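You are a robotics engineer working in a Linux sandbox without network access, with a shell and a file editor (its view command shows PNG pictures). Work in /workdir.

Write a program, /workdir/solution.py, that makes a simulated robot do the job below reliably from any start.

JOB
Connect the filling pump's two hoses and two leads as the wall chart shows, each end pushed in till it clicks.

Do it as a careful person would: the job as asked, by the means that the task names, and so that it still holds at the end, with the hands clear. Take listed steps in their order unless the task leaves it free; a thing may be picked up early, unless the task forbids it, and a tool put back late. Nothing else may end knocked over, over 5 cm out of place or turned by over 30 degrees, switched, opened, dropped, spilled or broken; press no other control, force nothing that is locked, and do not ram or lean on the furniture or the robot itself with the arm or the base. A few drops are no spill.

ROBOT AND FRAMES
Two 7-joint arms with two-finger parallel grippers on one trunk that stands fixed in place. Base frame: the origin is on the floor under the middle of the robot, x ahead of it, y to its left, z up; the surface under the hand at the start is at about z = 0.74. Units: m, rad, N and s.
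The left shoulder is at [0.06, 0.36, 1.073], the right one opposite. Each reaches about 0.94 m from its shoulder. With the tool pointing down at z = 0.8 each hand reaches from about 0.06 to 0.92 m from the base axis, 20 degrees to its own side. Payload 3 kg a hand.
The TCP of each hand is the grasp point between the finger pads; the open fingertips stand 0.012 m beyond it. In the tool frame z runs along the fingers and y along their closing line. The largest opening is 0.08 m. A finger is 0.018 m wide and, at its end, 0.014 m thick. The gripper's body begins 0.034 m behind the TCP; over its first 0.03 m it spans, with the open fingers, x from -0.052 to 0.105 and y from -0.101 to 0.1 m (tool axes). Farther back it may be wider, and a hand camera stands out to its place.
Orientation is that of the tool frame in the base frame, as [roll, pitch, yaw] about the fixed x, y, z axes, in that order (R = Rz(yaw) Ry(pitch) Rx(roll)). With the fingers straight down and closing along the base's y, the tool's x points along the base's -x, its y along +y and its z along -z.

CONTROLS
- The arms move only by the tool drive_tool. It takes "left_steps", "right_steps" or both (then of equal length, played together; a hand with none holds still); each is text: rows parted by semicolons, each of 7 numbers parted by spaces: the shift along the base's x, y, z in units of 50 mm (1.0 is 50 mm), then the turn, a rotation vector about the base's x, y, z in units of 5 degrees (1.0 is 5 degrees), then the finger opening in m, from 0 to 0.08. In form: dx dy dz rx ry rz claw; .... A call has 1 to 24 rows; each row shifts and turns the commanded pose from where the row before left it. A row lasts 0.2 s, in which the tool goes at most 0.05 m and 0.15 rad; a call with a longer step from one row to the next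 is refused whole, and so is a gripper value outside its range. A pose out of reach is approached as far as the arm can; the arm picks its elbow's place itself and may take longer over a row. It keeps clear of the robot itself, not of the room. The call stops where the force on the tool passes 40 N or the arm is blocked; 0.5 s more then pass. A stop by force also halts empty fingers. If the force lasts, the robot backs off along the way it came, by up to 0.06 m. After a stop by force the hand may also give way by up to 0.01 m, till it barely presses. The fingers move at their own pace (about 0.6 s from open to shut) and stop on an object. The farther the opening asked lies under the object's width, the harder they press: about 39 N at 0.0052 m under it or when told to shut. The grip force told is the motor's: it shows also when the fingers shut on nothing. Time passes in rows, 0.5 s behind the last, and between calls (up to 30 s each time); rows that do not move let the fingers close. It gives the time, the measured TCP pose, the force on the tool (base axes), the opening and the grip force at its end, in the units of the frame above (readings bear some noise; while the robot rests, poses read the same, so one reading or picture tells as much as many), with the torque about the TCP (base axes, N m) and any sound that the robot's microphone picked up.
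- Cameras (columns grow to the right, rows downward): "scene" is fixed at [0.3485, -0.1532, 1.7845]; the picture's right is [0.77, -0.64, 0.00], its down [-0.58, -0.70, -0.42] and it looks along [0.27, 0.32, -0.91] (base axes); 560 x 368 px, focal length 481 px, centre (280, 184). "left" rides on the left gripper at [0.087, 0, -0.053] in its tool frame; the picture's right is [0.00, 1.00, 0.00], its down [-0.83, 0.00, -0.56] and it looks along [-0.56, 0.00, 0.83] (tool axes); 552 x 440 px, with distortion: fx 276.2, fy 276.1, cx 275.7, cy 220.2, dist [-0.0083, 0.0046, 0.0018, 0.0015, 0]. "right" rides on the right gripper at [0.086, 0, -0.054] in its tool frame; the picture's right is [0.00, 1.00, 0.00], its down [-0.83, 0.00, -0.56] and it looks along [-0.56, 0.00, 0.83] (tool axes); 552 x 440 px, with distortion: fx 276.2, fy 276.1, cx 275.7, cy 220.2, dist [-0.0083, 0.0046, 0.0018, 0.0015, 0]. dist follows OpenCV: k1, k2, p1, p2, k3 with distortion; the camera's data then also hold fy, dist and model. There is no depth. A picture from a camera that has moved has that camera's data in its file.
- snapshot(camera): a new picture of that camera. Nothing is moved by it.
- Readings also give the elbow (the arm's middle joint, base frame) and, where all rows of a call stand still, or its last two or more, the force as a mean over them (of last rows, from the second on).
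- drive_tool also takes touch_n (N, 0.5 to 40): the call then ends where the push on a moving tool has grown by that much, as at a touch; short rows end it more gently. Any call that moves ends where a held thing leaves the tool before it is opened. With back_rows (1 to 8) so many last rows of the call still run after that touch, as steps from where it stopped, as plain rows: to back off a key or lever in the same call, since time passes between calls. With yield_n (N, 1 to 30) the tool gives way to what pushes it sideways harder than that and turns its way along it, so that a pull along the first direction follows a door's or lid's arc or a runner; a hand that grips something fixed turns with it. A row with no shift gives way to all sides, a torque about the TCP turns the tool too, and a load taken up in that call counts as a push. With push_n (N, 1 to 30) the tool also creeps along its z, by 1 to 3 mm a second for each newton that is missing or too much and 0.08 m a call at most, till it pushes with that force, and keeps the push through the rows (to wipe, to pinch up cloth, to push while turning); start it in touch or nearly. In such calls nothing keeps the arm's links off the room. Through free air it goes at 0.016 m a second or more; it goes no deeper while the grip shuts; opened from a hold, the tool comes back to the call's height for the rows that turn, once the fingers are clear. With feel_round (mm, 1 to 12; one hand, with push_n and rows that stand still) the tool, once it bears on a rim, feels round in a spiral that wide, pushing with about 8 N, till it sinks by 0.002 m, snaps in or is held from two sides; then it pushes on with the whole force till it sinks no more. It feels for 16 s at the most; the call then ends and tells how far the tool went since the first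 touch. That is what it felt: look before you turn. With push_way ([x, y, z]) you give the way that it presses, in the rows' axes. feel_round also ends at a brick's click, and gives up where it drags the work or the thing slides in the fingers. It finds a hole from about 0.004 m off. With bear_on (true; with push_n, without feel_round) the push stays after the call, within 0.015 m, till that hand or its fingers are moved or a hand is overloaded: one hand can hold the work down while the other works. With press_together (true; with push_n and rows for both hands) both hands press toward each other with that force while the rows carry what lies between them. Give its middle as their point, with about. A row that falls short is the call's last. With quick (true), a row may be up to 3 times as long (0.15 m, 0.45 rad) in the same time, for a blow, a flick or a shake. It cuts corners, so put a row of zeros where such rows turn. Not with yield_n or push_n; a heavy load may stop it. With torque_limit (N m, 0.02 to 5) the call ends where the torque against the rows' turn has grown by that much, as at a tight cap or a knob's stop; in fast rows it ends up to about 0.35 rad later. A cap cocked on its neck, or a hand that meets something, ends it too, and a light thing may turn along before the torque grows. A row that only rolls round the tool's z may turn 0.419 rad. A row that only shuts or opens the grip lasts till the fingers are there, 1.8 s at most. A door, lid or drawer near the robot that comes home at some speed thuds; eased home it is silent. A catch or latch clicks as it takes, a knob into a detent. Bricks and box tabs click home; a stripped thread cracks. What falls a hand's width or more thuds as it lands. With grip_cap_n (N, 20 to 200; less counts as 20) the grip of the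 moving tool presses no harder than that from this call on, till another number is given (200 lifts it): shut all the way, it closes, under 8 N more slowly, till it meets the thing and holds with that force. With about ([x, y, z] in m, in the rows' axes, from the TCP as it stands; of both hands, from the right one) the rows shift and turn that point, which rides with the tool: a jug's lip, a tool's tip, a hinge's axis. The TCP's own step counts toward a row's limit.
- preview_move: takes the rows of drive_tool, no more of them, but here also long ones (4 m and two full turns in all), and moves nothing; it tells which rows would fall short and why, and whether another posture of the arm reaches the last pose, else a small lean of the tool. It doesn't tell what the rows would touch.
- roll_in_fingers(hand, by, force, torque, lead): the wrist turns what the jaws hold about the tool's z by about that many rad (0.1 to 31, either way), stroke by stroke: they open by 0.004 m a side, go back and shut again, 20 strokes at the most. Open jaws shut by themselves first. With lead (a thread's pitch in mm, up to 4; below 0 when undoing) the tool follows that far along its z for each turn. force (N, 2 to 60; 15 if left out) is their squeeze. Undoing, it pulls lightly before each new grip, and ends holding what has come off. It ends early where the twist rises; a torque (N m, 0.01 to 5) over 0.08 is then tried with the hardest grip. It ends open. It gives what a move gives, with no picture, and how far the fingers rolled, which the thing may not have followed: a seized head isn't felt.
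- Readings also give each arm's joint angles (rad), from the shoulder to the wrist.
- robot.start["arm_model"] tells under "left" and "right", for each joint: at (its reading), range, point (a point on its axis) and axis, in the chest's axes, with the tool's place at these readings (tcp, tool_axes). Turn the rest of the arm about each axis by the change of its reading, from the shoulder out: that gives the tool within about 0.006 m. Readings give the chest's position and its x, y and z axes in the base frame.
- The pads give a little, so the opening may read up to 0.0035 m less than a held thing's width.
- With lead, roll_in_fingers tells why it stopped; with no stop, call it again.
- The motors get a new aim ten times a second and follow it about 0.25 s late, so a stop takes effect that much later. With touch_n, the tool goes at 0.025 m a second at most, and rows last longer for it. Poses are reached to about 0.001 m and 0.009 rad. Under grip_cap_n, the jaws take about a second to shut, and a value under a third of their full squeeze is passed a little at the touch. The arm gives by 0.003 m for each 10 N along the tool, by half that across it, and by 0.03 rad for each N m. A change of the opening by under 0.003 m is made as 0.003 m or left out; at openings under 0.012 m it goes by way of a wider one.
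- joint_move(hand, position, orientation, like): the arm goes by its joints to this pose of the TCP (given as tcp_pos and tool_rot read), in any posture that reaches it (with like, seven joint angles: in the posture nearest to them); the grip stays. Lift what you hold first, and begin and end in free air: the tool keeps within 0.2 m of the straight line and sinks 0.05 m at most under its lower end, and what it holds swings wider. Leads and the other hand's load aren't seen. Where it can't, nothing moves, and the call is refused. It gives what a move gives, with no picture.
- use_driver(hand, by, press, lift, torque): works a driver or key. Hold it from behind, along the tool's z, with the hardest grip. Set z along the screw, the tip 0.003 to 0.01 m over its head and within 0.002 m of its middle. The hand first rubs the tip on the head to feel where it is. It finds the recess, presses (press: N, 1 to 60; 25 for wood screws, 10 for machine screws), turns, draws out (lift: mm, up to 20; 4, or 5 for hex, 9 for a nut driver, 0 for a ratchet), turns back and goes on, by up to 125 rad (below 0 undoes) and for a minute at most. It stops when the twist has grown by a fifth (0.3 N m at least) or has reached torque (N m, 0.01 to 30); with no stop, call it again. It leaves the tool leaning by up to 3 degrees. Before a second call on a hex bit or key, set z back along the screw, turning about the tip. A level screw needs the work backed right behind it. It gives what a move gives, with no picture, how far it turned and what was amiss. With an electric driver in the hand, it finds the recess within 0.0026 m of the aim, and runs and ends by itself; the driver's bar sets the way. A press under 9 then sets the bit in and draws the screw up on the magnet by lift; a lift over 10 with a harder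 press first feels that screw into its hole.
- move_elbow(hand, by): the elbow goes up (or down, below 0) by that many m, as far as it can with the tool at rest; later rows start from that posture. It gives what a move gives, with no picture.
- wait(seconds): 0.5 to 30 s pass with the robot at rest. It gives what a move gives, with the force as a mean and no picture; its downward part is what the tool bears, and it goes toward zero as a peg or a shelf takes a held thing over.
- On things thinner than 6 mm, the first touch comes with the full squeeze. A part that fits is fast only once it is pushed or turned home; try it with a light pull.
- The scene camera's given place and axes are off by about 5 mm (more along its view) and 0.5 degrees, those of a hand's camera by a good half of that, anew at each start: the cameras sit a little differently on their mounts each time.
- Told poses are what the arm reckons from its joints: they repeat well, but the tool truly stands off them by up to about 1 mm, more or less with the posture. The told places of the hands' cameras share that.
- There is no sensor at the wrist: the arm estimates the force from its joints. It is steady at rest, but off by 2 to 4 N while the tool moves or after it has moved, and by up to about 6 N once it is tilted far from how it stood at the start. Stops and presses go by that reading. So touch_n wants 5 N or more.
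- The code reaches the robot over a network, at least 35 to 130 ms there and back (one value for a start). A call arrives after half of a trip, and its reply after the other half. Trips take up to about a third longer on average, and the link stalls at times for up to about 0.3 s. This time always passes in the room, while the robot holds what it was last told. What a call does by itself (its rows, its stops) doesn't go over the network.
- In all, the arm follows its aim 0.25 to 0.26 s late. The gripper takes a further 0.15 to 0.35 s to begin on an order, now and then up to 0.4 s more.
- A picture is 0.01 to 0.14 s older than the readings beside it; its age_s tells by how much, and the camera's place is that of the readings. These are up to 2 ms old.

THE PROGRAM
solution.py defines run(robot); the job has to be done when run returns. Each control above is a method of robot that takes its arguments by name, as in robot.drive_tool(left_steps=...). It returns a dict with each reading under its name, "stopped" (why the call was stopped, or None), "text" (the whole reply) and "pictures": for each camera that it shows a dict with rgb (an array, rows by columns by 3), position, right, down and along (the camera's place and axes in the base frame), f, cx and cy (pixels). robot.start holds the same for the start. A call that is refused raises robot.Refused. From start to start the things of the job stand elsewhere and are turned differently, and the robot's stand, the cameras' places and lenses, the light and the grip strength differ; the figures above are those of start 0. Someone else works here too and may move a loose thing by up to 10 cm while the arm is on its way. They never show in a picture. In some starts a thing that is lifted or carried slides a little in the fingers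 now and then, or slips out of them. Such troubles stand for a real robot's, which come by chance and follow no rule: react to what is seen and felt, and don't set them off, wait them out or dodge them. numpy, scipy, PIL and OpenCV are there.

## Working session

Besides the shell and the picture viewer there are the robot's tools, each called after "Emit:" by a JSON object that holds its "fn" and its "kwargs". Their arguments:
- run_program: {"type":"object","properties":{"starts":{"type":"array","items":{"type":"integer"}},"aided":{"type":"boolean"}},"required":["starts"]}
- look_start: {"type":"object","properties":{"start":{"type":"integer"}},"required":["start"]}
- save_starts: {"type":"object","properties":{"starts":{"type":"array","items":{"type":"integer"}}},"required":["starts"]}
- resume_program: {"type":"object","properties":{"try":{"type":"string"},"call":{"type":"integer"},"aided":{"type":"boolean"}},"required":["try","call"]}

Start 0 reads:
time: 0.0
left_tcp_pos: [0.4988, 0.2736, 1.1698]
left_tool_rot: [-3.142, 0.0, -3.14]
left_ft_force: [0.0, 0.0, 0.0]
left_wrist_torque: [0.0, 0.0, 0.0]
left_finger_gap: 0.0799
left_gripper_force: 0.1
left_joint angles: [0.066, -0.358, 0.112, 2.192, 0.04, 1.307, 0.161]
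left_elbow: [0.0249, 0.353, 1.398]
right_tcp_pos: [0.6528, -0.1622, 1.1085]
right_tool_rot: [-3.141, 0.0, 3.142]
right_ft_force: [0.0, 0.0, 0.0]
right_wrist_torque: [0.0, 0.0, 0.0]
right_finger_gap: 0.0799
right_gripper_force: 0.0
right_joint angles: [0.248, 0.213, 0.082, 1.696, -0.017, 1.234, 0.333]
right_elbow: [0.201, -0.3172, 1.365]
chest position: [0.0001, -0.0001, 1.0731]
chest axes: [[1.0, 0.0004, 0.0], [-0.0004, 1.0, 0.0], [0.0, 0.0, 1.0]]
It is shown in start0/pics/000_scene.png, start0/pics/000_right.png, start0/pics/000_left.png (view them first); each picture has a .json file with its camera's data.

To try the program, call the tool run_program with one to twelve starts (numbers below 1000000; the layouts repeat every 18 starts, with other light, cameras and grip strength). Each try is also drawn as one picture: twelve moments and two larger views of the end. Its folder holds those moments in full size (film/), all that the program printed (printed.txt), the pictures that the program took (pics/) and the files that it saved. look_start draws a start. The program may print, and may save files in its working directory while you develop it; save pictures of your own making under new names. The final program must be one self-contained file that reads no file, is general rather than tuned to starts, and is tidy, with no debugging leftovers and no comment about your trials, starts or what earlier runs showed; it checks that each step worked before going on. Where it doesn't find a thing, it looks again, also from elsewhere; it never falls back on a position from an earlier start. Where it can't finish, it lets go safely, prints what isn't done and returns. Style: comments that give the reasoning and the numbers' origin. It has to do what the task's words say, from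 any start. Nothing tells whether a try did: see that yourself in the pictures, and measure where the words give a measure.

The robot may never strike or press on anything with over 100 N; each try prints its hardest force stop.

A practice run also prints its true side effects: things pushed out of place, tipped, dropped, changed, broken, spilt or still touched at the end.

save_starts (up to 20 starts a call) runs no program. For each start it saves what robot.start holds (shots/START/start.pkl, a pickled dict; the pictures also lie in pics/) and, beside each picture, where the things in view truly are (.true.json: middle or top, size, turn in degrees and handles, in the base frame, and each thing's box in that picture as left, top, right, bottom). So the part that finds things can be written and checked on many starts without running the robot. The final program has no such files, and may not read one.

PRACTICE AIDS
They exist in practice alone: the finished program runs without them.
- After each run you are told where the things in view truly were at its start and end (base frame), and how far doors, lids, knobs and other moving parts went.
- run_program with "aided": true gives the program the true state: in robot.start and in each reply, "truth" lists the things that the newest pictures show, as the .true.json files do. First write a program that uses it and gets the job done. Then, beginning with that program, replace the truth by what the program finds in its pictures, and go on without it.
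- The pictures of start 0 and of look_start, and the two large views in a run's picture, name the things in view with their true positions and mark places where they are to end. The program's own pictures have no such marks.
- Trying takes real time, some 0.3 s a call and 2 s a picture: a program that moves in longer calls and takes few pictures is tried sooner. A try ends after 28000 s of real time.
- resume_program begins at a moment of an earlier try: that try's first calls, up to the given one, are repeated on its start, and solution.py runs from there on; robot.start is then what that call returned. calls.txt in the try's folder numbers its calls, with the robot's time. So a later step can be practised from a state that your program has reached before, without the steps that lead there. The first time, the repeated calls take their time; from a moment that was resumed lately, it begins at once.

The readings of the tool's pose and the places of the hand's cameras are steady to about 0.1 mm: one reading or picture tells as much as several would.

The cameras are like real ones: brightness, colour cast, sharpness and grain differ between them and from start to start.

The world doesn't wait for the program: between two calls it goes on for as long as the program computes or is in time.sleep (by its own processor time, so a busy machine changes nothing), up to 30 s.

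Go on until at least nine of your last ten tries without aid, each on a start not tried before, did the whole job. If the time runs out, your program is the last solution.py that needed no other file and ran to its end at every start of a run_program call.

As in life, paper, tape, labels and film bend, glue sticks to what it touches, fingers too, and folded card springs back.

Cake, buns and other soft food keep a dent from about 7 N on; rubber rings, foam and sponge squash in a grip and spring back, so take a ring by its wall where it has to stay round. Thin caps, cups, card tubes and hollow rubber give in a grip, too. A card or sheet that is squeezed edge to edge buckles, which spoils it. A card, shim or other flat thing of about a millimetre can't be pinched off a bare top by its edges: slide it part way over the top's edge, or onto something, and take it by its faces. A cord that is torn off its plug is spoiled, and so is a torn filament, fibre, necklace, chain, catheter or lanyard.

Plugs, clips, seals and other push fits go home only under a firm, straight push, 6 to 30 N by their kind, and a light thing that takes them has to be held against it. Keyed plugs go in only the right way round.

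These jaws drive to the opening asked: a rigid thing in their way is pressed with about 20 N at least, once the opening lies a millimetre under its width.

```bash
cd /workdir; ls -laR . | head -50; cat start0/pics/*.json; nproc; free -g; python3 -V; pip list 2>/dev/null
```

```text
.:
total 16
drwxr-xr-x  4 agent agent 4096 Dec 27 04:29 .
drwxr-xr-x 22 root  root  4096 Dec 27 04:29 ..
drwxr-xr-x  2 agent agent 4096 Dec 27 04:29 pics
drwxr-xr-x  3 agent agent 4096 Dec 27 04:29 start0

./pics:
total 8
drwxr-xr-x 2 agent agent 4096 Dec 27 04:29 .
drwxr-xr-x 4 agent agent 4096 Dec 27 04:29 ..

./start0:
total 12
drwxr-xr-x 3 agent agent 4096 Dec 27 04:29 .
drwxr-xr-x 4 agent agent 4096 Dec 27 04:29 ..
drwxr-xr-x 2 agent agent 4096 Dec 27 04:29 pics

./start0/pics:
total 1092
drwxr-xr-x 2 agent agent   4096 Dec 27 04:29 .
drwxr-xr-x 3 agent agent   4096 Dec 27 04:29 ..
-rw-r--r-- 1 agent agent    273 Jan  1  1970 000_left.json
-rw-r--r-- 1 agent agent 399222 Jan  1  1970 000_left.png
-rw-r--r-- 1 agent agent    276 Jan  1  1970 000_right.json
-rw-r--r-- 1 agent agent 321367 Jan  1  1970 000_right.png
-rw-r--r-- 1 agent agent    197 Jan  1  1970 000_scene.json
-rw-r--r-- 1 agent agent 369194 Jan  1  1970 000_scene.png
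{"position": [0.4113, 0.2729, 1.2228], "right": [-0.0003, 1.0, -0.0007], "down": [0.827, 0.0006, 0.5622], "along": [0.5622, -0.0004, -0.827], "f": 276.2, "cx": 275.7, "cy": 220.2, "fy": 276.1, "dist": [-0.0083, 0.0046, 0.0018, 0.0015, 0], "model": "radial", "age_s": 0.085}{"position": [0.5671, -0.1631, 1.1625], "right": [0.0007, 1.0, -0.0003], "down": [0.8262, -0.0003, 0.5633], "along": [0.5633, -0.0006, -0.8262], "f": 276.2, "cx": 275.7, "cy": 220.2, "fy": 276.1, "dist": [-0.0083, 0.0046, 0.0018, 0.0015, 0], "model": "radial", "age_s": 0.098}{"position": [0.3485, -0.1532, 1.7845], "right": [0.7674, -0.6411, 0.0], "down": [-0.5821, -0.6968, -0.419], "along": [0.2686, 0.3215, -0.908], "f": 481.0, "cx": 280.0, "cy": 184.0, "age_s": 0.071}2
               total        used        free      shared  buff/cache   available
Mem:               3           0           3           0           0           3
Swap:              0           0           0
Python 3.13.15
```

View /workdir/start0/pics/000_scene.png

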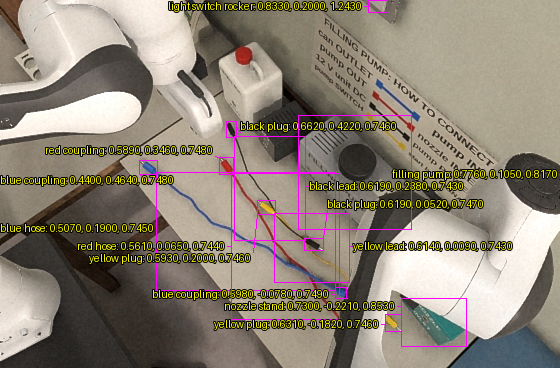

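View /workdir/start0/pics/000_right.png

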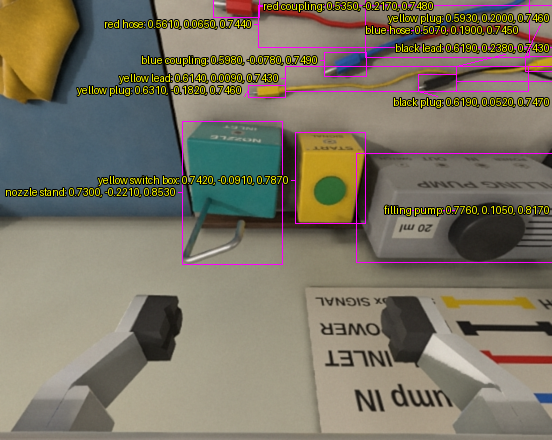

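View /workdir/start0/pics/000_left.png

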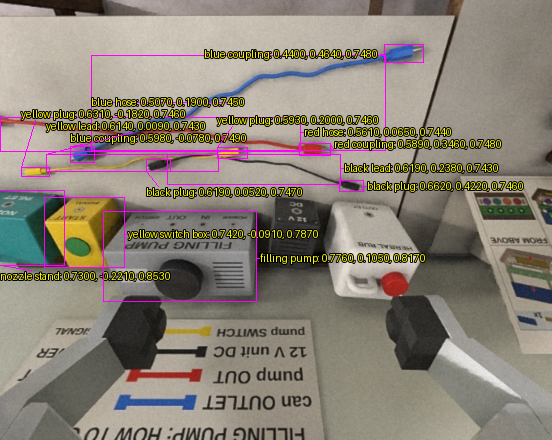

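Emit:
{"fn": "save_starts", "kwargs": {"starts": [0,1,2,3,4,5,6,7,8,9,10,11,12,13,14,15,16,17]}}

```text
shots/0: start.pkl, pics/000_scene.true.json, pics/000_right.true.json, pics/000_left.true.json
shots/1: start.pkl, pics/000_scene.true.json, pics/000_right.true.json, pics/000_left.true.json
shots/2: start.pkl, pics/000_scene.true.json, pics/000_right.true.json, pics/000_left.true.json
shots/3: start.pkl, pics/000_scene.true.json, pics/000_right.true.json, pics/000_left.true.json
shots/4: start.pkl, pics/000_scene.true.json, pics/000_right.true.json, pics/000_left.true.json
shots/5: start.pkl, pics/000_scene.true.json, pics/000_right.true.json, pics/000_left.true.json
shots/6: start.pkl, pics/000_scene.true.json, pics/000_right.true.json, pics/000_left.true.json
shots/7: start.pkl, pics/000_scene.true.json, pics/000_right.true.json, pics/000_left.true.json
shots/8: start.pkl, pics/000_scene.true.json, pics/000_right.true.json, pics/000_left.true.json
shots/9: start.pkl, pics/000_scene.true.json, pics/000_right.true.json, pics/000_left.true.json
shots/10: start.pkl, pics/000_scene.true.json, pics/000_right.true.json, pics/000_left.true.json
shots/11: start.pkl, pics/000_scene.true.json, pics/000_right.true.json, pics/000_left.true.json
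shots/12: start.pkl, pics/000_scene.true.json, pics/000_right.true.json, pics/000_left.true.json
shots/13: start.pkl, pics/000_scene.true.json, pics/000_right.true.json, pics/000_left.true.json
shots/14: start.pkl, pics/000_scene.true.json, pics/000_right.true.json, pics/000_left.true.json
shots/15: start.pkl, pics/000_scene.true.json, pics/000_right.true.json, pics/000_left.true.json
shots/16: start.pkl, pics/000_scene.true.json, pics/000_right.true.json, pics/000_left.true.json
shots/17: start.pkl, pics/000_scene.true.json, pics/000_right.true.json, pics/000_left.true.json
```

```bash
cd /workdir; ls -R shots/0; cat shots/0/pics/000_left.true.json; echo; cat shots/0/pics/000_scene.true.json; python3 -c "
import pickle
d=pickle.load(open('shots/0/start.pkl','rb'))
for k,v in d.items():
    if k=='pictures':
        for c,p in v.items(): print(c,{a:(b if a!='rgb' else b.shape) for a,b in p.items()})
    else: print(k,':',v)
import numpy,scipy,cv2,PIL
print(numpy.__version__,scipy.__version__,cv2.__version__,PIL.__version__)
"
```

```text
shots/0:
pics
start.pkl

shots/0/pics:
000_left.json
000_left.png
000_left.true.json
000_right.json
000_right.png
000_right.true.json
000_scene.json
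000_scene.png
000_scene.true.json
{"time_s": 0.0, "things": [{"name": "blue hose", "centre": [0.507, 0.19, 0.745], "corners": [[0.445, 0.44, 0.748], [0.588, -0.055, 0.75], [0.588, -0.055, 0.75], [0.445, 0.44, 0.748]], "top_z": 0.75, "box": [91, 55, 385, 150]}, {"name": "blue coupling", "centre": [0.44, 0.464, 0.748], "size": [0.017, 0.017, 0.046], "yaw": -135.0, "tilt": 90, "foot_top_z": [0.74, 0.757], "box": [384, 44, 423, 62]}, {"name": "blue coupling", "centre": [0.598, -0.078, 0.749], "size": [0.017, 0.017, 0.046], "yaw": 113.0, "tilt": 87, "foot_top_z": [0.739, 0.758], "box": [70, 146, 94, 162]}, {"name": "red hose", "centre": [0.561, 0.065, 0.744], "corners": [[0.537, -0.192, 0.748], [0.537, -0.192, 0.748], [0.586, 0.321, 0.748], [0.586, 0.321, 0.748]], "top_z": 0.748, "box": [0, 117, 300, 151]}, {"name": "red coupling", "centre": [0.589, 0.346, 0.748], "size": [0.017, 0.017, 0.046], "yaw": -135.0, "tilt": 90, "foot_top_z": [0.74, 0.757], "box": [299, 143, 330, 155]}, {"name": "red coupling", "centre": [0.535, -0.217, 0.748], "size": [0.017, 0.017, 0.046], "yaw": -66.0, "tilt": 90, "foot_top_z": [0.74, 0.757]}, {"name": "black lead", "centre": [0.619, 0.238, 0.743], "corners": [[0.613, 0.072, 0.747], [0.613, 0.072, 0.747], [0.656, 0.401, 0.746], [0.656, 0.401, 0.746]], "top_z": 0.748, "box": [167, 154, 340, 184]}, {"name": "black plug", "centre": [0.662, 0.422, 0.746], "size": [0.013, 0.013, 0.04], "yaw": 165.0, "tilt": 90, "foot_top_z": [0.74, 0.753], "box": [339, 180, 363, 191]}, {"name": "black plug", "centre": [0.619, 0.052, 0.747], "size": [0.013, 0.013, 0.04], "yaw": 110.0, "tilt": 88, "foot_top_z": [0.74, 0.754], "box": [146, 159, 170, 171]}, {"name": "yellow lead", "centre": [0.614, 0.009, 0.743], "corners": [[0.598, 0.176, 0.746], [0.629, -0.159, 0.746], [0.629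, -0.159, 0.746], [0.598, 0.176, 0.746]], "top_z": 0.746, "box": [46, 154, 218, 171]}, {"name": "yellow plug", "centre": [0.593, 0.2, 0.746], "size": [0.013, 0.013, 0.044], "yaw": 57.0, "tilt": 90, "foot_top_z": [0.74, 0.753], "box": [217, 147, 247, 158]}, {"name": "yellow plug", "centre": [0.631, -0.182, 0.746], "size": [0.013, 0.013, 0.044], "yaw": 24.0, "tilt": 90, "foot_top_z": [0.74, 0.753], "box": [21, 167, 49, 176]}, {"name": "nozzle stand", "centre": [0.73, -0.221, 0.853], "size": [0.12, 0.11, 0.226], "yaw": -95.0, "tilt": 0, "foot_top_z": [0.74, 0.966], "box": [-1, 190, 64, 265]}, {"name": "yellow switch box", "centre": [0.742, -0.091, 0.787], "size": [0.08, 0.11, 0.093], "yaw": -90.0, "tilt": 0, "foot_top_z": [0.74, 0.833], "box": [44, 197, 124, 267]}, {"name": "light switch rocker", "centre": [0.833, 0.2, 1.243], "handles": [[0.834, 0.2, 1.223]], "moves": "turns", "axis": [0.0, -1.0, 0.0], "pivot": [0.835, 0.2, 1.243], "now": 7.0, "shut_open": [-7.0, 7.0]}, {"name": "filling pump", "centre": [0.776, 0.105, 0.817], "size": [0.25, 0.11, 0.154], "yaw": -90.0, "tilt": 0, "foot_top_z": [0.74, 0.894], "box": [103, 211, 256, 301]}]}
{"time_s": 0.0, "things": [{"name": "blue hose", "centre": [0.507, 0.19, 0.745], "corners": [[0.445, 0.44, 0.748], [0.588, -0.055, 0.75], [0.588, -0.055, 0.75], [0.445, 0.44, 0.748]], "top_z": 0.75, "box": [156, 172, 335, 290]}, {"name": "blue coupling", "centre": [0.44, 0.464, 0.748], "size": [0.017, 0.017, 0.046], "yaw": -135.0, "tilt": 90, "foot_top_z": [0.74, 0.757], "box": [139, 160, 157, 174]}, {"name": "blue coupling", "centre": [0.598, -0.078, 0.749], "size": [0.017, 0.017, 0.046], "yaw": 113.0, "tilt": 87, "foot_top_z": [0.739, 0.758], "box": [335, 287, 346, 298]}, {"name": "red hose", "centre": [0.561, 0.065, 0.744], "corners":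 [[0.537, -0.192, 0.748], [0.537, -0.192, 0.748], [0.586, 0.321, 0.748], [0.586, 0.321, 0.748]], "top_z": 0.748, "box": [231, 173, 339, 319]}, {"name": "red coupling", "centre": [0.589, 0.346, 0.748], "size": [0.017, 0.017, 0.046], "yaw": -135.0, "tilt": 90, "foot_top_z": [0.74, 0.757], "box": [219, 157, 233, 174]}, {"name": "red coupling", "centre": [0.535, -0.217, 0.748], "size": [0.017, 0.017, 0.046], "yaw": -66.0, "tilt": 90, "foot_top_z": [0.74, 0.757]}, {"name": "black lead", "centre": [0.619, 0.238, 0.743], "corners": [[0.613, 0.072, 0.747], [0.613, 0.072, 0.747], [0.656, 0.401, 0.746], [0.656, 0.401, 0.746]], "top_z": 0.748, "box": [234, 136, 305, 240]}, {"name": "black plug", "centre": [0.662, 0.422, 0.746], "size": [0.013, 0.013, 0.04], "yaw": 165.0, "tilt": 90, "foot_top_z": [0.74, 0.753], "box": [226, 121, 236, 137]}, {"name": "black plug", "centre": [0.619, 0.052, 0.747], "size": [0.013, 0.013, 0.04], "yaw": 110.0, "tilt": 88, "foot_top_z": [0.74, 0.754], "box": [304, 238, 323, 250]}, {"name": "yellow lead", "centre": [0.614, 0.009, 0.743], "corners": [[0.598, 0.176, 0.746], [0.629, -0.159, 0.746], [0.629, -0.159, 0.746], [0.598, 0.176, 0.746]], "top_z": 0.746, "box": [274, 213, 349, 282]}, {"name": "yellow plug", "centre": [0.593, 0.2, 0.746], "size": [0.013, 0.013, 0.044], "yaw": 57.0, "tilt": 90, "foot_top_z": [0.74, 0.753], "box": [257, 200, 275, 214]}, {"name": "yellow plug", "centre": [0.631, -0.182, 0.746], "size": [0.013, 0.013, 0.044], "yaw": 24.0, "tilt": 90, "foot_top_z": [0.74, 0.753], "box": [385, 314, 401, 331]}, {"name": "nozzle stand", "centre": [0.73, -0.221, 0.853], "size": [0.12, 0.11, 0.226], "yaw": -95.0, "tilt": 0, "foot_top_z": [0.74, 0.966], "box": [401, 298, 466, 346]}, {"name": "yellow switch box", "centre": [0.742, -0.091, 0.787],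 "size": [0.08, 0.11, 0.093], "yaw": -90.0, "tilt": 0, "foot_top_z": [0.74, 0.833]}, {"name": "light switch rocker", "centre": [0.833, 0.2, 1.243], "handles": [[0.834, 0.2, 1.223]], "moves": "turns", "axis": [0.0, -1.0, 0.0], "pivot": [0.835, 0.2, 1.243], "now": 7.0, "shut_open": [-7.0, 7.0], "box": [368, 0, 387, 12]}, {"name": "filling pump", "centre": [0.776, 0.105, 0.817], "size": [0.25, 0.11, 0.154], "yaw": -90.0, "tilt": 0, "foot_top_z": [0.74, 0.894], "box": [298, 115, 411, 229]}]}stopped : None
text : time: 0.0
left_tcp_pos: [0.4988, 0.2736, 1.1698]
left_tool_rot: [-3.142, 0.0, -3.14]
left_ft_force: [0.0, 0.0, 0.0]
left_wrist_torque: [0.0, 0.0, 0.0]
left_finger_gap: 0.0799
left_gripper_force: 0.1
left_joint angles: [0.066, -0.358, 0.112, 2.192, 0.04, 1.307, 0.161]
left_elbow: [0.0249, 0.353, 1.398]
right_tcp_pos: [0.6528, -0.1622, 1.1085]
right_tool_rot: [-3.141, 0.0, 3.142]
right_ft_force: [0.0, 0.0, 0.0]
right_wrist_torque: [0.0, 0.0, 0.0]
right_finger_gap: 0.0799
right_gripper_force: 0.0
right_joint angles: [0.248, 0.213, 0.082, 1.696, -0.017, 1.234, 0.333]
right_elbow: [0.201, -0.3172, 1.365]
chest position: [0.0001, -0.0001, 1.0731]
chest axes: [[1.0, 0.0004, 0.0], [-0.0004, 1.0, 0.0], [0.0, 0.0, 1.0]]
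time : 0.0
left_tcp_pos : [0.4988, 0.2736, 1.1698]
left_tool_rot : [-3.142, 0.0, -3.14]
left_ft_force : [0.0, 0.0, 0.0]
left_wrist_torque : [0.0, 0.0, 0.0]
left_finger_gap : 0.0799
left_gripper_force : 0.1
left_joint angles : [0.066, -0.358, 0.112, 2.192, 0.04, 1.307, 0.161]
left_elbow : [0.0249, 0.353, 1.398]
right_tcp_pos : [0.6528, -0.1622, 1.1085]
right_tool_rot : [-3.141, 0.0, 3.142]
right_ft_force : [0.0, 0.0, 0.0]
right_wrist_torque : [0.0, 0.0, 0.0]
right_finger_gap : 0.0799
right_gripper_force : 0.0
right_joint angles : [0.248, 0.213, 0.082, 1.696, -0.017, 1.234, 0.333]
right_elbow : [0.201, -0.3172, 1.365]
chest position : [0.0001, -0.0001, 1.0731]
chest axes : [[1.0, 0.0004, 0.0], [-0.0004, 1.0, 0.0], [0.0, 0.0, 1.0]]
scene {'position': array([ 0.3485, -0.1532,  1.7845]), 'right': array([ 0.7674, -0.6411,  0.    ]), 'down': array([-0.5821, -0.6968, -0.419 ]), 'along': array([ 0.2686,  0.3215, -0.908 ]), 'f': 481.0, 'cx': 280.0, 'cy': 184.0, 'age_s': 0.071, 'rgb': (368, 560, 3)}
right {'position': array([ 0.5671, -0.1631,  1.1625]), 'right': array([ 7.e-04,  1.e+00, -3.e-04]), 'down': array([ 8.262e-01, -3.000e-04,  5.633e-01]), 'along': array([ 5.633e-01, -6.000e-04, -8.262e-01]), 'f': 276.2, 'cx': 275.7, 'cy': 220.2, 'fy': 276.1, 'dist': array([-0.0083,  0.0046,  0.0018,  0.0015,  0.    ]), 'model': 'radial', 'age_s': 0.098, 'rgb': (440, 552, 3)}
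left {'position': array([0.4113, 0.2729, 1.2228]), 'right': array([-3.e-04,  1.e+00, -7.e-04]), 'down': array([8.270e-01, 6.000e-04, 5.622e-01]), 'along': array([ 5.622e-01, -4.000e-04, -8.270e-01]), 'f': 276.2, 'cx': 275.7, 'cy': 220.2, 'fy': 276.1, 'dist': array([-0.0083,  0.0046,  0.0018,  0.0015,  0.    ]), 'model': 'radial', 'age_s': 0.085, 'rgb': (440, 552, 3)}
arm_model : {'left': {'at': [0.06597, -0.35849, 0.11153, 2.19213, 0.04084, 1.30655, 0.16109], 'range': [[-2.86234, 2.86234], [-1.72788, 1.72788], [-2.86234, 2.86234], [0.10472, 3.03687], [-2.86234, 2.86234], [-0.57596, 3.12414], [-3.64774, 2.07694]], 'point': [[0.06, 0.36, 0.0], [0.06, 0.36, 0.0], [-0.0506, 0.3673, 0.2959], [0.0254, 0.3531, 0.3247], [0.4121, 0.2874, 0.3037], [0.4121, 0.2874, 0.3037], [0.4989, 0.2734, 0.1967]], 'axis': [[0.0, 0.0, -1.0], [0.0659, 0.9978, 0.0], [0.35, -0.0231, -0.9365], [0.1694, 0.9848, 0.039], [-0.9529, 0.1535, 0.2617], [0.159, 0.9873, -0.0004], [0.0006, 0.0003, 1.0]], 'slides': [False, False, False, False, False, False, False], 'tcp': [0.4988, 0.2734, 0.0967], 'tool_axes': [[-1.0, -0.0014, 0.0006], [-0.0014, 1.0, -0.0003], [-0.0006, -0.0003, -1.0]]}, 'right': {'at': [0.24801, 0.21206, 0.08116, 1.69611, -0.01815, 1.23377, 0.33301], 'range': [[-2.86234, 2.86234], [-1.72788, 1.72788], [-2.86234, 2.86234], [0.10472, 3.03687], [-2.86234, 2.86234], [-0.57596, 3.12414], [-3.64774, 2.07694]], 'point': [[0.06, -0.36, 0.0], [0.06, -0.36, 0.0], [0.1245, -0.3437, 0.3089], [0.2008, -0.3175, 0.2916], [0.5695, -0.1913, 0.2426], [0.5695, -0.1913, 0.2426], [0.6527, -0.1625, 0.1356]], 'axis': [[0.0, 0.0, 1.0], [-0.2455, 0.9694, 0.0], [0.2041, 0.0517, 0.9776], [-0.3215, 0.9467, 0.0171], [0.8919, 0.3089, -0.3304], [-0.3273, 0.9449, -0.0001], [0.0003, 0.0, -1.0]], 'slides': [False, False, False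, False, False, False, False], 'tcp': [0.6527, -0.1625, 0.0356], 'tool_axes': [[-1.0, -0.0004, -0.0003], [-0.0004, 1.0, 0.0], [0.0003, 0.0, -1.0]]}}
2.3.5 1.16.1 4.12.0 12.3.0
```

```bash
cd /workdir; mkdir -p v; cat > mont.py <<'E'
import sys,numpy as np
from PIL import Image,ImageDraw
def mont(files,out,cols=3,scale=1.0,labels=None):
    ims=[Image.open(f).convert('RGB') if isinstance(f,str) else Image.fromarray(f) for f in files]
    w=max(i.width for i in ims);h=max(i.height for i in ims)
    w=int(w*scale);h=int(h*scale)
    rows=(len(ims)+cols-1)//cols
    M=Image.new('RGB',(w*cols,h*rows))
    for k,i in enumerate(ims):
        i=i.resize((int(i.width*scale),int(i.height*scale)),Image.LANCZOS)
        lab=labels[k] if labels else (files[k][-28:] if isinstance(files[k],str) else str(k))
        d=ImageDraw.Draw(i); d.rectangle([0,0,6*len(lab)+4,11],fill=(0,0,0)); d.text((2,0),lab,fill=(255,255,0))
        M.paste(i,((k%cols)*w,(k//cols)*h))
    M.save(out)
if __name__=='__main__':
    mont(sys.argv[4:],sys.argv[1],int(sys.argv[2]),float(sys.argv[3]))
E
python3 mont.py v/a.png 3 1 shots/{0..8}/pics/000_scene.png; python3 mont.py v/b.png 3 1 shots/{9..17}/pics/000_scene.png;  python3 mont.py v/c.png 3 1 shots/{0..8}/pics/000_left.png
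```

```text
(no output)
```

View /workdir/v/a.png

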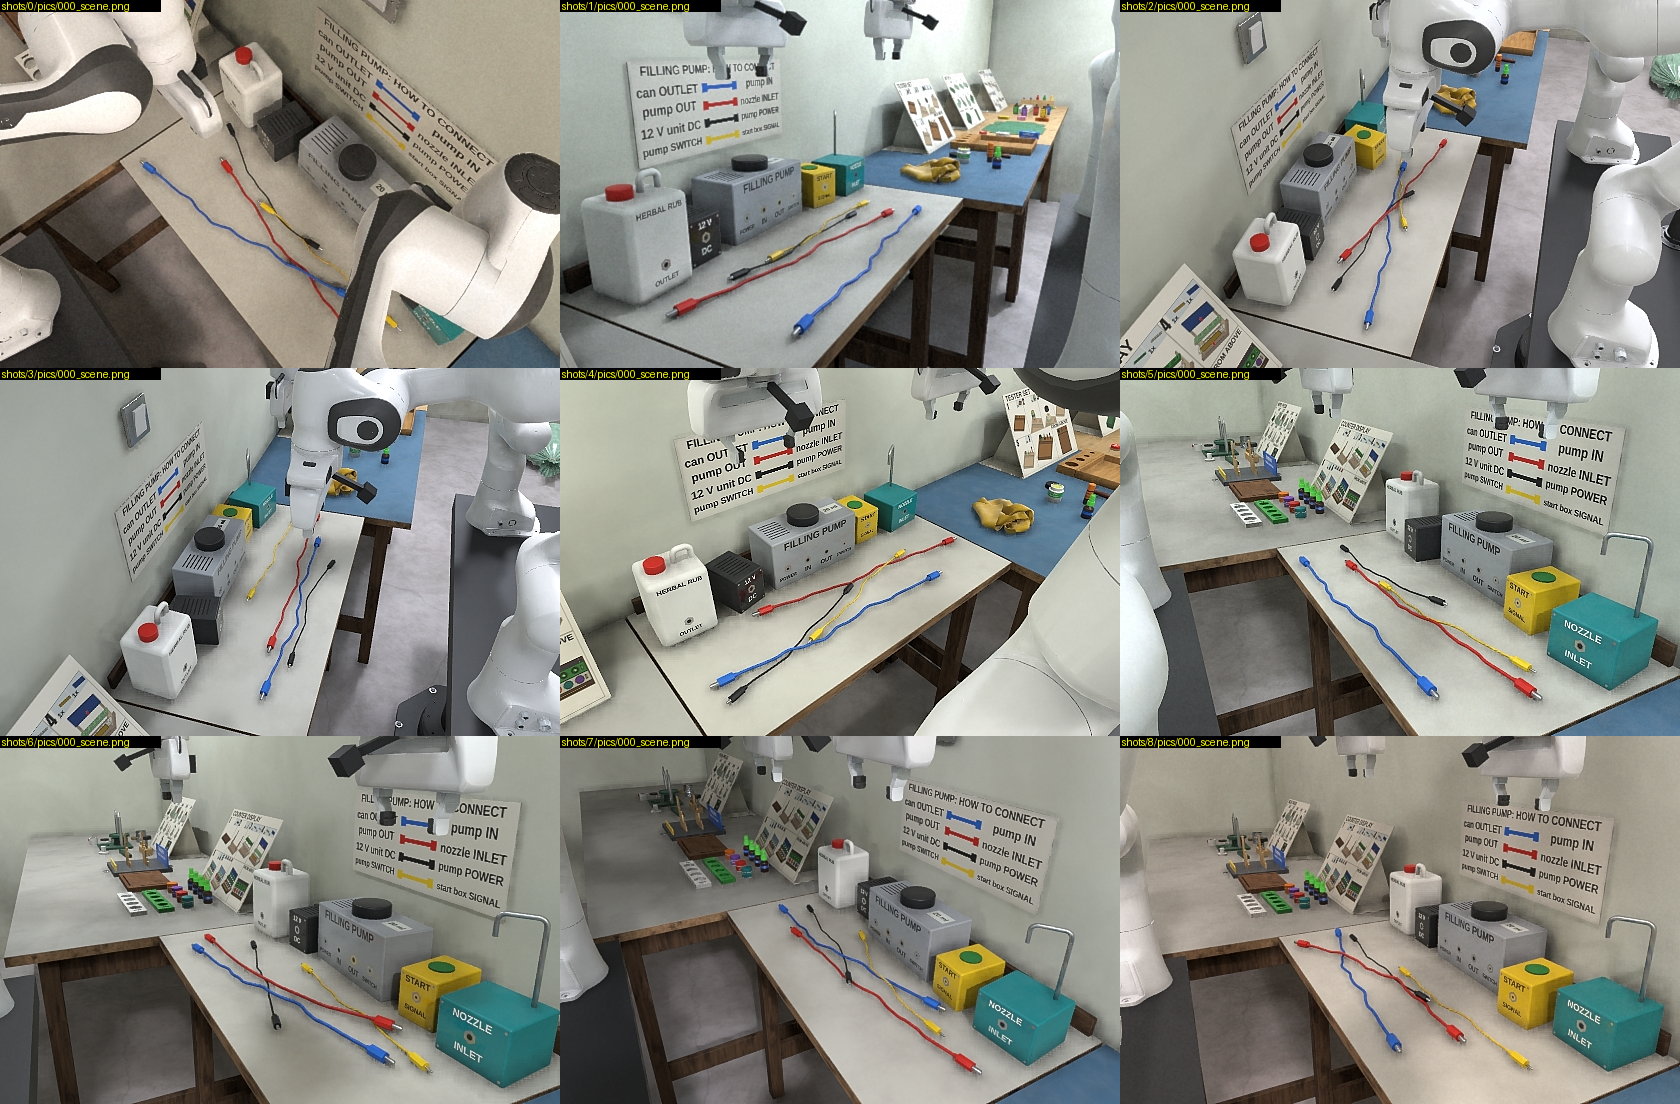

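View /workdir/v/b.png

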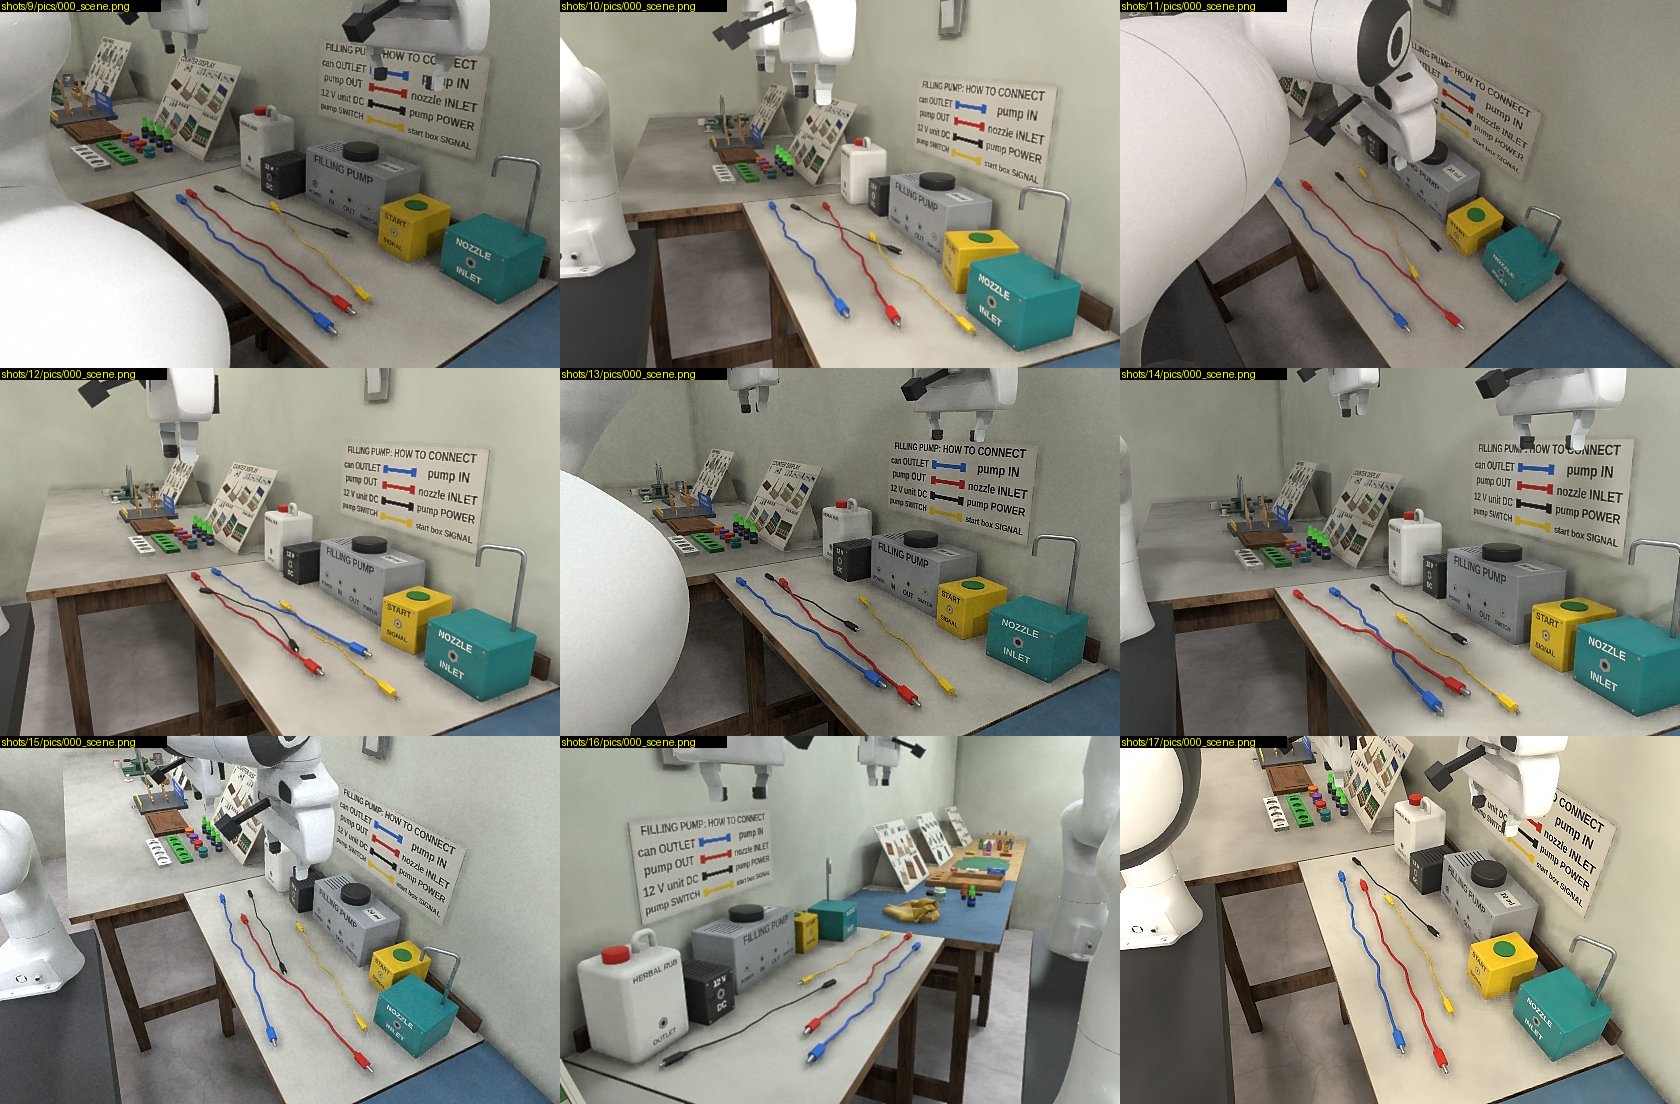

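View /workdir/v/c.png

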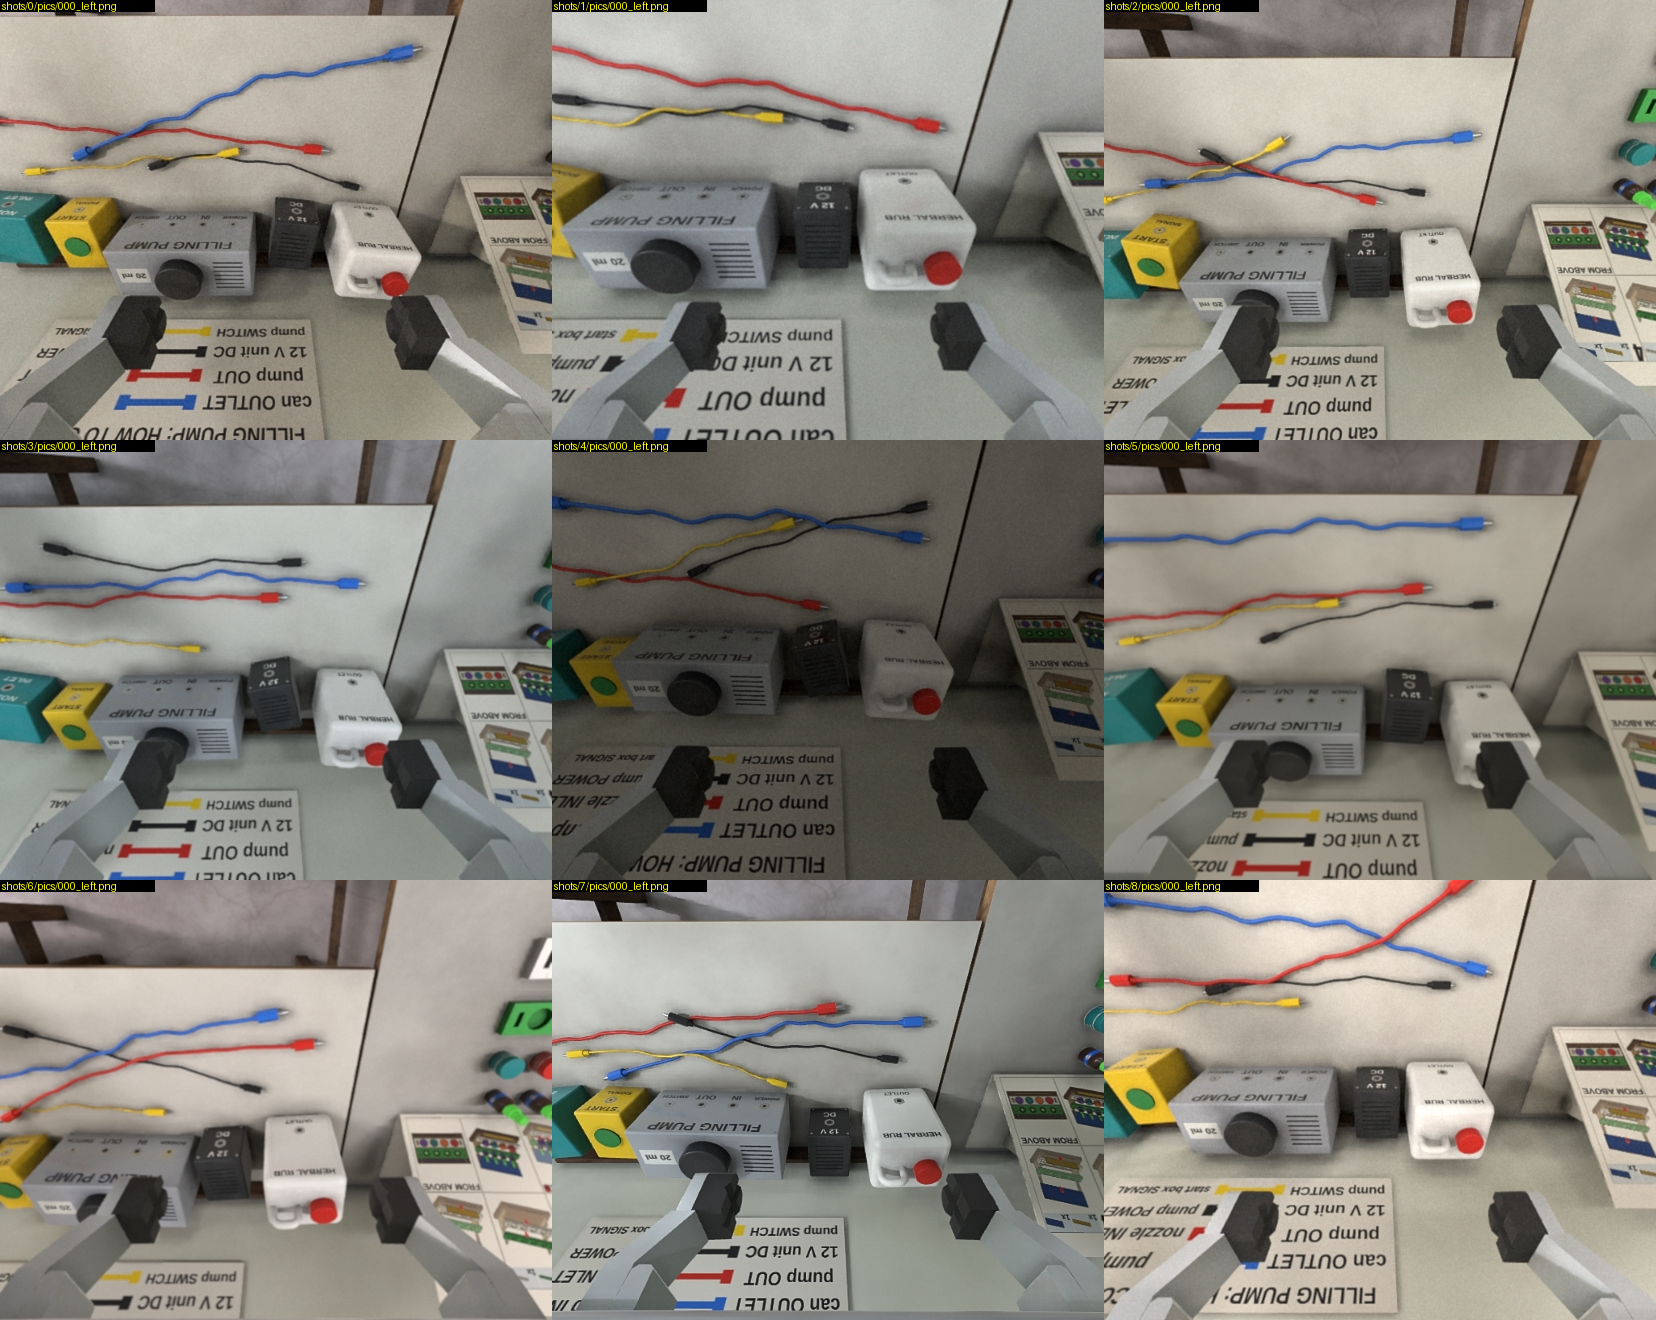

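```bash
cd /workdir; cat > tr.py <<'E'
import json,glob,pickle,numpy as np
def truth(s):
    T={}
    for f in glob.glob(f'shots/{s}/pics/*.true.json'):
        for t in json.load(open(f))['things']:
            T[(t['name'],tuple(t['centre'] if 'centre' in t else t.get('top',[])))]=t
    return list(T.values())
if __name__=='__main__':
  for s in range(18):
    d=pickle.load(open(f'shots/{s}/start.pkl','rb'))
    print('---',s,d['left_tcp_pos'],d['right_tcp_pos'],d['chest position'],d['chest axes'][0], d['pictures']['left']['f'],d['pictures']['right']['f'])
    for t in sorted(truth(s),key=lambda t:t['name']):
        if 'hose' in t['name'] or 'lead' in t['name'] or 'rocker' in t['name'] or 'plug' in t['name'] or 'coupl' in t['name']: continue
        print('   ',t['name'],t.get('centre'),t.get('size'),t.get('yaw'),t.get('foot_top_z'))
E
python3 tr.py
```

```text
--- 0 [0.4988, 0.2736, 1.1698] [0.6528, -0.1622, 1.1085] [0.0001, -0.0001, 1.0731] [1.0, 0.0004, 0.0] 276.2 276.2
    filling pump [0.776, 0.105, 0.817] [0.25, 0.11, 0.154] -90.0 [0.74, 0.894]
    nozzle stand [0.73, -0.221, 0.853] [0.12, 0.11, 0.226] -95.0 [0.74, 0.966]
    yellow switch box [0.742, -0.091, 0.787] [0.08, 0.11, 0.093] -90.0 [0.74, 0.833]
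--- 1 [0.6081, 0.3179, 1.0893] [0.5407, -0.1081, 1.1126] [-0.0001, -0.0002, 1.0728] [1.0, 0.0, 0.0] 276.2 276.2
    filling pump [0.776, 0.105, 0.817] [0.25, 0.11, 0.154] -90.0 [0.74, 0.894]
    power unit [0.776, 0.31, 0.785] [0.08, 0.11, 0.09] -90.0 [0.74, 0.83]
    white supply can [0.751, 0.427, 0.838] [0.12, 0.11, 0.196] -90.0 [0.74, 0.936]
    yellow switch box [0.745, -0.097, 0.787] [0.08, 0.11, 0.093] -105.0 [0.74, 0.833]
--- 2 [0.4509, 0.3291, 1.1502] [0.6703, -0.1995, 1.1019] [-0.0001, 0.0001, 1.073] [1.0, 0.0004, 0.0] 276.2 276.2
    filling pump [0.776, 0.105, 0.817] [0.25, 0.11, 0.154] -90.0 [0.74, 0.894]
    nozzle stand [0.756, -0.217, 0.853] [0.12, 0.11, 0.226] -91.0 [0.74, 0.966]
    yellow switch box [0.721, -0.09, 0.787] [0.08, 0.11, 0.093] -103.0 [0.74, 0.833]
--- 3 [0.4919, 0.3468, 1.1409] [0.6705, -0.1178, 1.1264] [0.0, 0.0, 1.0729] [1.0, 0.0, 0.0] 276.2 276.2
    filling pump [0.806, 0.15, 0.817] [0.25, 0.11, 0.154] -89.0 [0.74, 0.894]
    nozzle stand [0.799, -0.178, 0.853] [0.12, 0.11, 0.226] -101.0 [0.74, 0.966]
    yellow switch box [0.826, -0.05, 0.787] [0.08, 0.11, 0.093] -90.0 [0.74, 0.833]
--- 4 [0.5388, 0.3133, 1.1697] [0.5462, -0.1398, 1.1402] [-0.0, -0.0001, 1.0731] [1.0, 0.0004, 0.0] 276.2 276.2
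    nozzle stand [0.762, -0.231, 0.853] [0.12, 0.11, 0.226] -85.0 [0.74, 0.966]
    power unit [0.745, 0.303, 0.785] [0.08, 0.11, 0.09] -77.0 [0.74, 0.83]
    white supply can [0.739, 0.438, 0.838] [0.12, 0.11, 0.196] -94.0 [0.74, 0.936]
    yellow switch box [0.776, -0.1, 0.787] [0.08, 0.11, 0.093] -90.0 [0.74, 0.833]
--- 5 [0.4622, 0.2582, 1.1139] [0.5995, -0.1554, 1.1219] [0.0, -0.0, 1.0729] [1.0, 0.0004, 0.0] 276.2 276.2
    filling pump [0.776, 0.105, 0.817] [0.25, 0.11, 0.154] -90.0 [0.74, 0.894]
    nozzle stand [0.742, -0.227, 0.853] [0.12, 0.11, 0.226] -82.0 [0.74, 0.966]
    power unit [0.738, 0.308, 0.785] [0.08, 0.11, 0.09] -95.0 [0.74, 0.83]
    yellow switch box [0.751, -0.08, 0.787] [0.08, 0.11, 0.093] -92.0 [0.74, 0.833]
--- 6 [0.4711, 0.4841, 1.0954] [0.6251, -0.1001, 1.0946] [0.0002, 0.0, 1.0731] [1.0, 0.0004, 0.0] 276.2 276.2
    nozzle stand [0.788, -0.125, 0.853] [0.12, 0.11, 0.226] -84.0 [0.74, 0.966]
    power unit [0.778, 0.397, 0.785] [0.08, 0.11, 0.09] -85.0 [0.74, 0.83]
    white supply can [0.747, 0.535, 0.838] [0.12, 0.11, 0.196] -86.0 [0.74, 0.936]
    yellow switch box [0.801, 0.006, 0.787] [0.08, 0.11, 0.093] -83.0 [0.74, 0.833]
--- 7 [0.5246, 0.3125, 1.1453] [0.5439, -0.0783, 1.179] [-0.0001, 0.0, 1.073] [1.0, 0.0, 0.0] 276.2 276.2
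    white supply can [0.776, 0.438, 0.838] [0.12, 0.11, 0.196] -88.0 [0.74, 0.936]
--- 8 [0.5637, 0.317, 1.1711] [0.6771, -0.0871, 1.1325] [-0.0001, 0.0002, 1.073] [1.0, 0.0, 0.0] 276.2 276.2
    filling pump [0.776, 0.105, 0.817] [0.25, 0.11, 0.154] -90.0 [0.74, 0.894]
    nozzle stand [0.774, -0.224, 0.853] [0.12, 0.11, 0.226] -90.0 [0.74, 0.966]
    white supply can [0.764, 0.427, 0.838] [0.12, 0.11, 0.196] -90.0 [0.74, 0.936]
    yellow switch box [0.738, -0.095, 0.787] [0.08, 0.11, 0.093] -85.0 [0.74, 0.833]
--- 9 [0.4542, 0.2976, 1.1061] [0.5684, -0.1725, 1.103] [-0.0001, -0.0001, 1.0731] [1.0, 0.0004, 0.0] 276.2 276.2
    nozzle stand [0.76, -0.233, 0.853] [0.12, 0.11, 0.226] -93.0 [0.74, 0.966]
    power unit [0.713, 0.294, 0.785] [0.08, 0.11, 0.09] -88.0 [0.74, 0.83]
    white supply can [0.749, 0.435, 0.838] [0.12, 0.11, 0.196] -93.0 [0.74, 0.936]
    yellow switch box [0.739, -0.083, 0.787] [0.08, 0.11, 0.093] -92.0 [0.74, 0.833]
--- 10 [0.4347, 0.3987, 1.1269] [0.4072, -0.0523, 1.1021] [-0.0001, -0.0, 1.0731] [1.0, 0.0, 0.0] 276.2 276.2
--- 11 [0.5294, 0.3795, 1.0888] [0.484, -0.0385, 1.181] [0.0, -0.0001, 1.0728] [1.0, 0.0004, 0.0] 276.2 276.2
    filling pump [0.776, 0.155, 0.817] [0.25, 0.11, 0.154] -90.0 [0.74, 0.894]
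    power unit [0.776, 0.36, 0.785] [0.08, 0.11, 0.09] -90.0 [0.74, 0.83]
    white supply can [0.772, 0.485, 0.838] [0.12, 0.11, 0.196] -89.0 [0.74, 0.936]
--- 12 [0.5315, 0.3295, 1.1624] [0.407, -0.0543, 1.1083] [-0.0, 0.0001, 1.073] [1.0, 0.0, 0.0] 276.2 276.2
--- 13 [0.4332, 0.283, 1.1738] [0.663, -0.0521, 1.1236] [-0.0002, -0.0001, 1.0729] [1.0, 0.0, 0.0] 276.2 276.2
    filling pump [0.776, 0.155, 0.817] [0.25, 0.11, 0.154] -90.0 [0.74, 0.894]
    nozzle stand [0.757, -0.18, 0.853] [0.12, 0.11, 0.226] -83.0 [0.74, 0.966]
    yellow switch box [0.755, -0.032, 0.787] [0.08, 0.11, 0.093] -93.0 [0.74, 0.833]
--- 14 [0.5327, 0.2895, 1.1592] [0.6465, -0.1654, 1.0979] [-0.0, -0.0001, 1.0731] [1.0, 0.0004, 0.0] 276.2 276.2
    filling pump [0.776, 0.105, 0.817] [0.25, 0.11, 0.154] -90.0 [0.74, 0.894]
    nozzle stand [0.777, -0.222, 0.853] [0.12, 0.11, 0.226] -90.0 [0.74, 0.966]
    white supply can [0.745, 0.443, 0.838] [0.12, 0.11, 0.196] -95.0 [0.74, 0.936]
    yellow switch box [0.776, -0.1, 0.787] [0.08, 0.11, 0.093] -90.0 [0.74, 0.833]
--- 15 [0.4898, 0.3344, 1.1245] [0.5202, -0.0483, 1.1496] [-0.0002, 0.0001, 1.0729] [1.0, 0.0, 0.0] 276.2 276.2
--- 16 [0.559, 0.4017, 1.1543] [0.5528, -0.1624, 1.1716] [0.0001, 0.0001, 1.0731] [1.0, 0.0, 0.0] 276.2 276.2
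    nozzle stand [0.706, -0.219, 0.853] [0.12, 0.11, 0.226] -88.0 [0.74, 0.966]
    power unit [0.749, 0.312, 0.785] [0.08, 0.11, 0.09] -92.0 [0.74, 0.83]
    white supply can [0.768, 0.437, 0.838] [0.12, 0.11, 0.196] -92.0 [0.74, 0.936]
--- 17 [0.4827, 0.3072, 1.0781] [0.6374, -0.0881, 1.1424] [-0.0001, -0.0002, 1.0729] [1.0, 0.0004, 0.0] 276.2 276.2
    nozzle stand [0.759, -0.223, 0.853] [0.12, 0.11, 0.226] -84.0 [0.74, 0.966]
    power unit [0.728, 0.294, 0.785] [0.08, 0.11, 0.09] -85.0 [0.74, 0.83]
    white supply can [0.742, 0.438, 0.838] [0.12, 0.11, 0.196] -83.0 [0.74, 0.936]
    yellow switch box [0.717, -0.08, 0.787] [0.08, 0.11, 0.093] -88.0 [0.74, 0.833]
```

```bash
cd /workdir; python3 -c "
from PIL import Image
i=Image.open('shots/1/pics/000_scene.png').crop((0,130,400,368)).resize((1600,952),Image.LANCZOS);i.save('v/a.png')
i=Image.open('shots/14/pics/000_scene.png').crop((150,130,560,368)).resize((1640,952),Image.LANCZOS);i.save('v/b.png')
"
```

```text
(no output)
```

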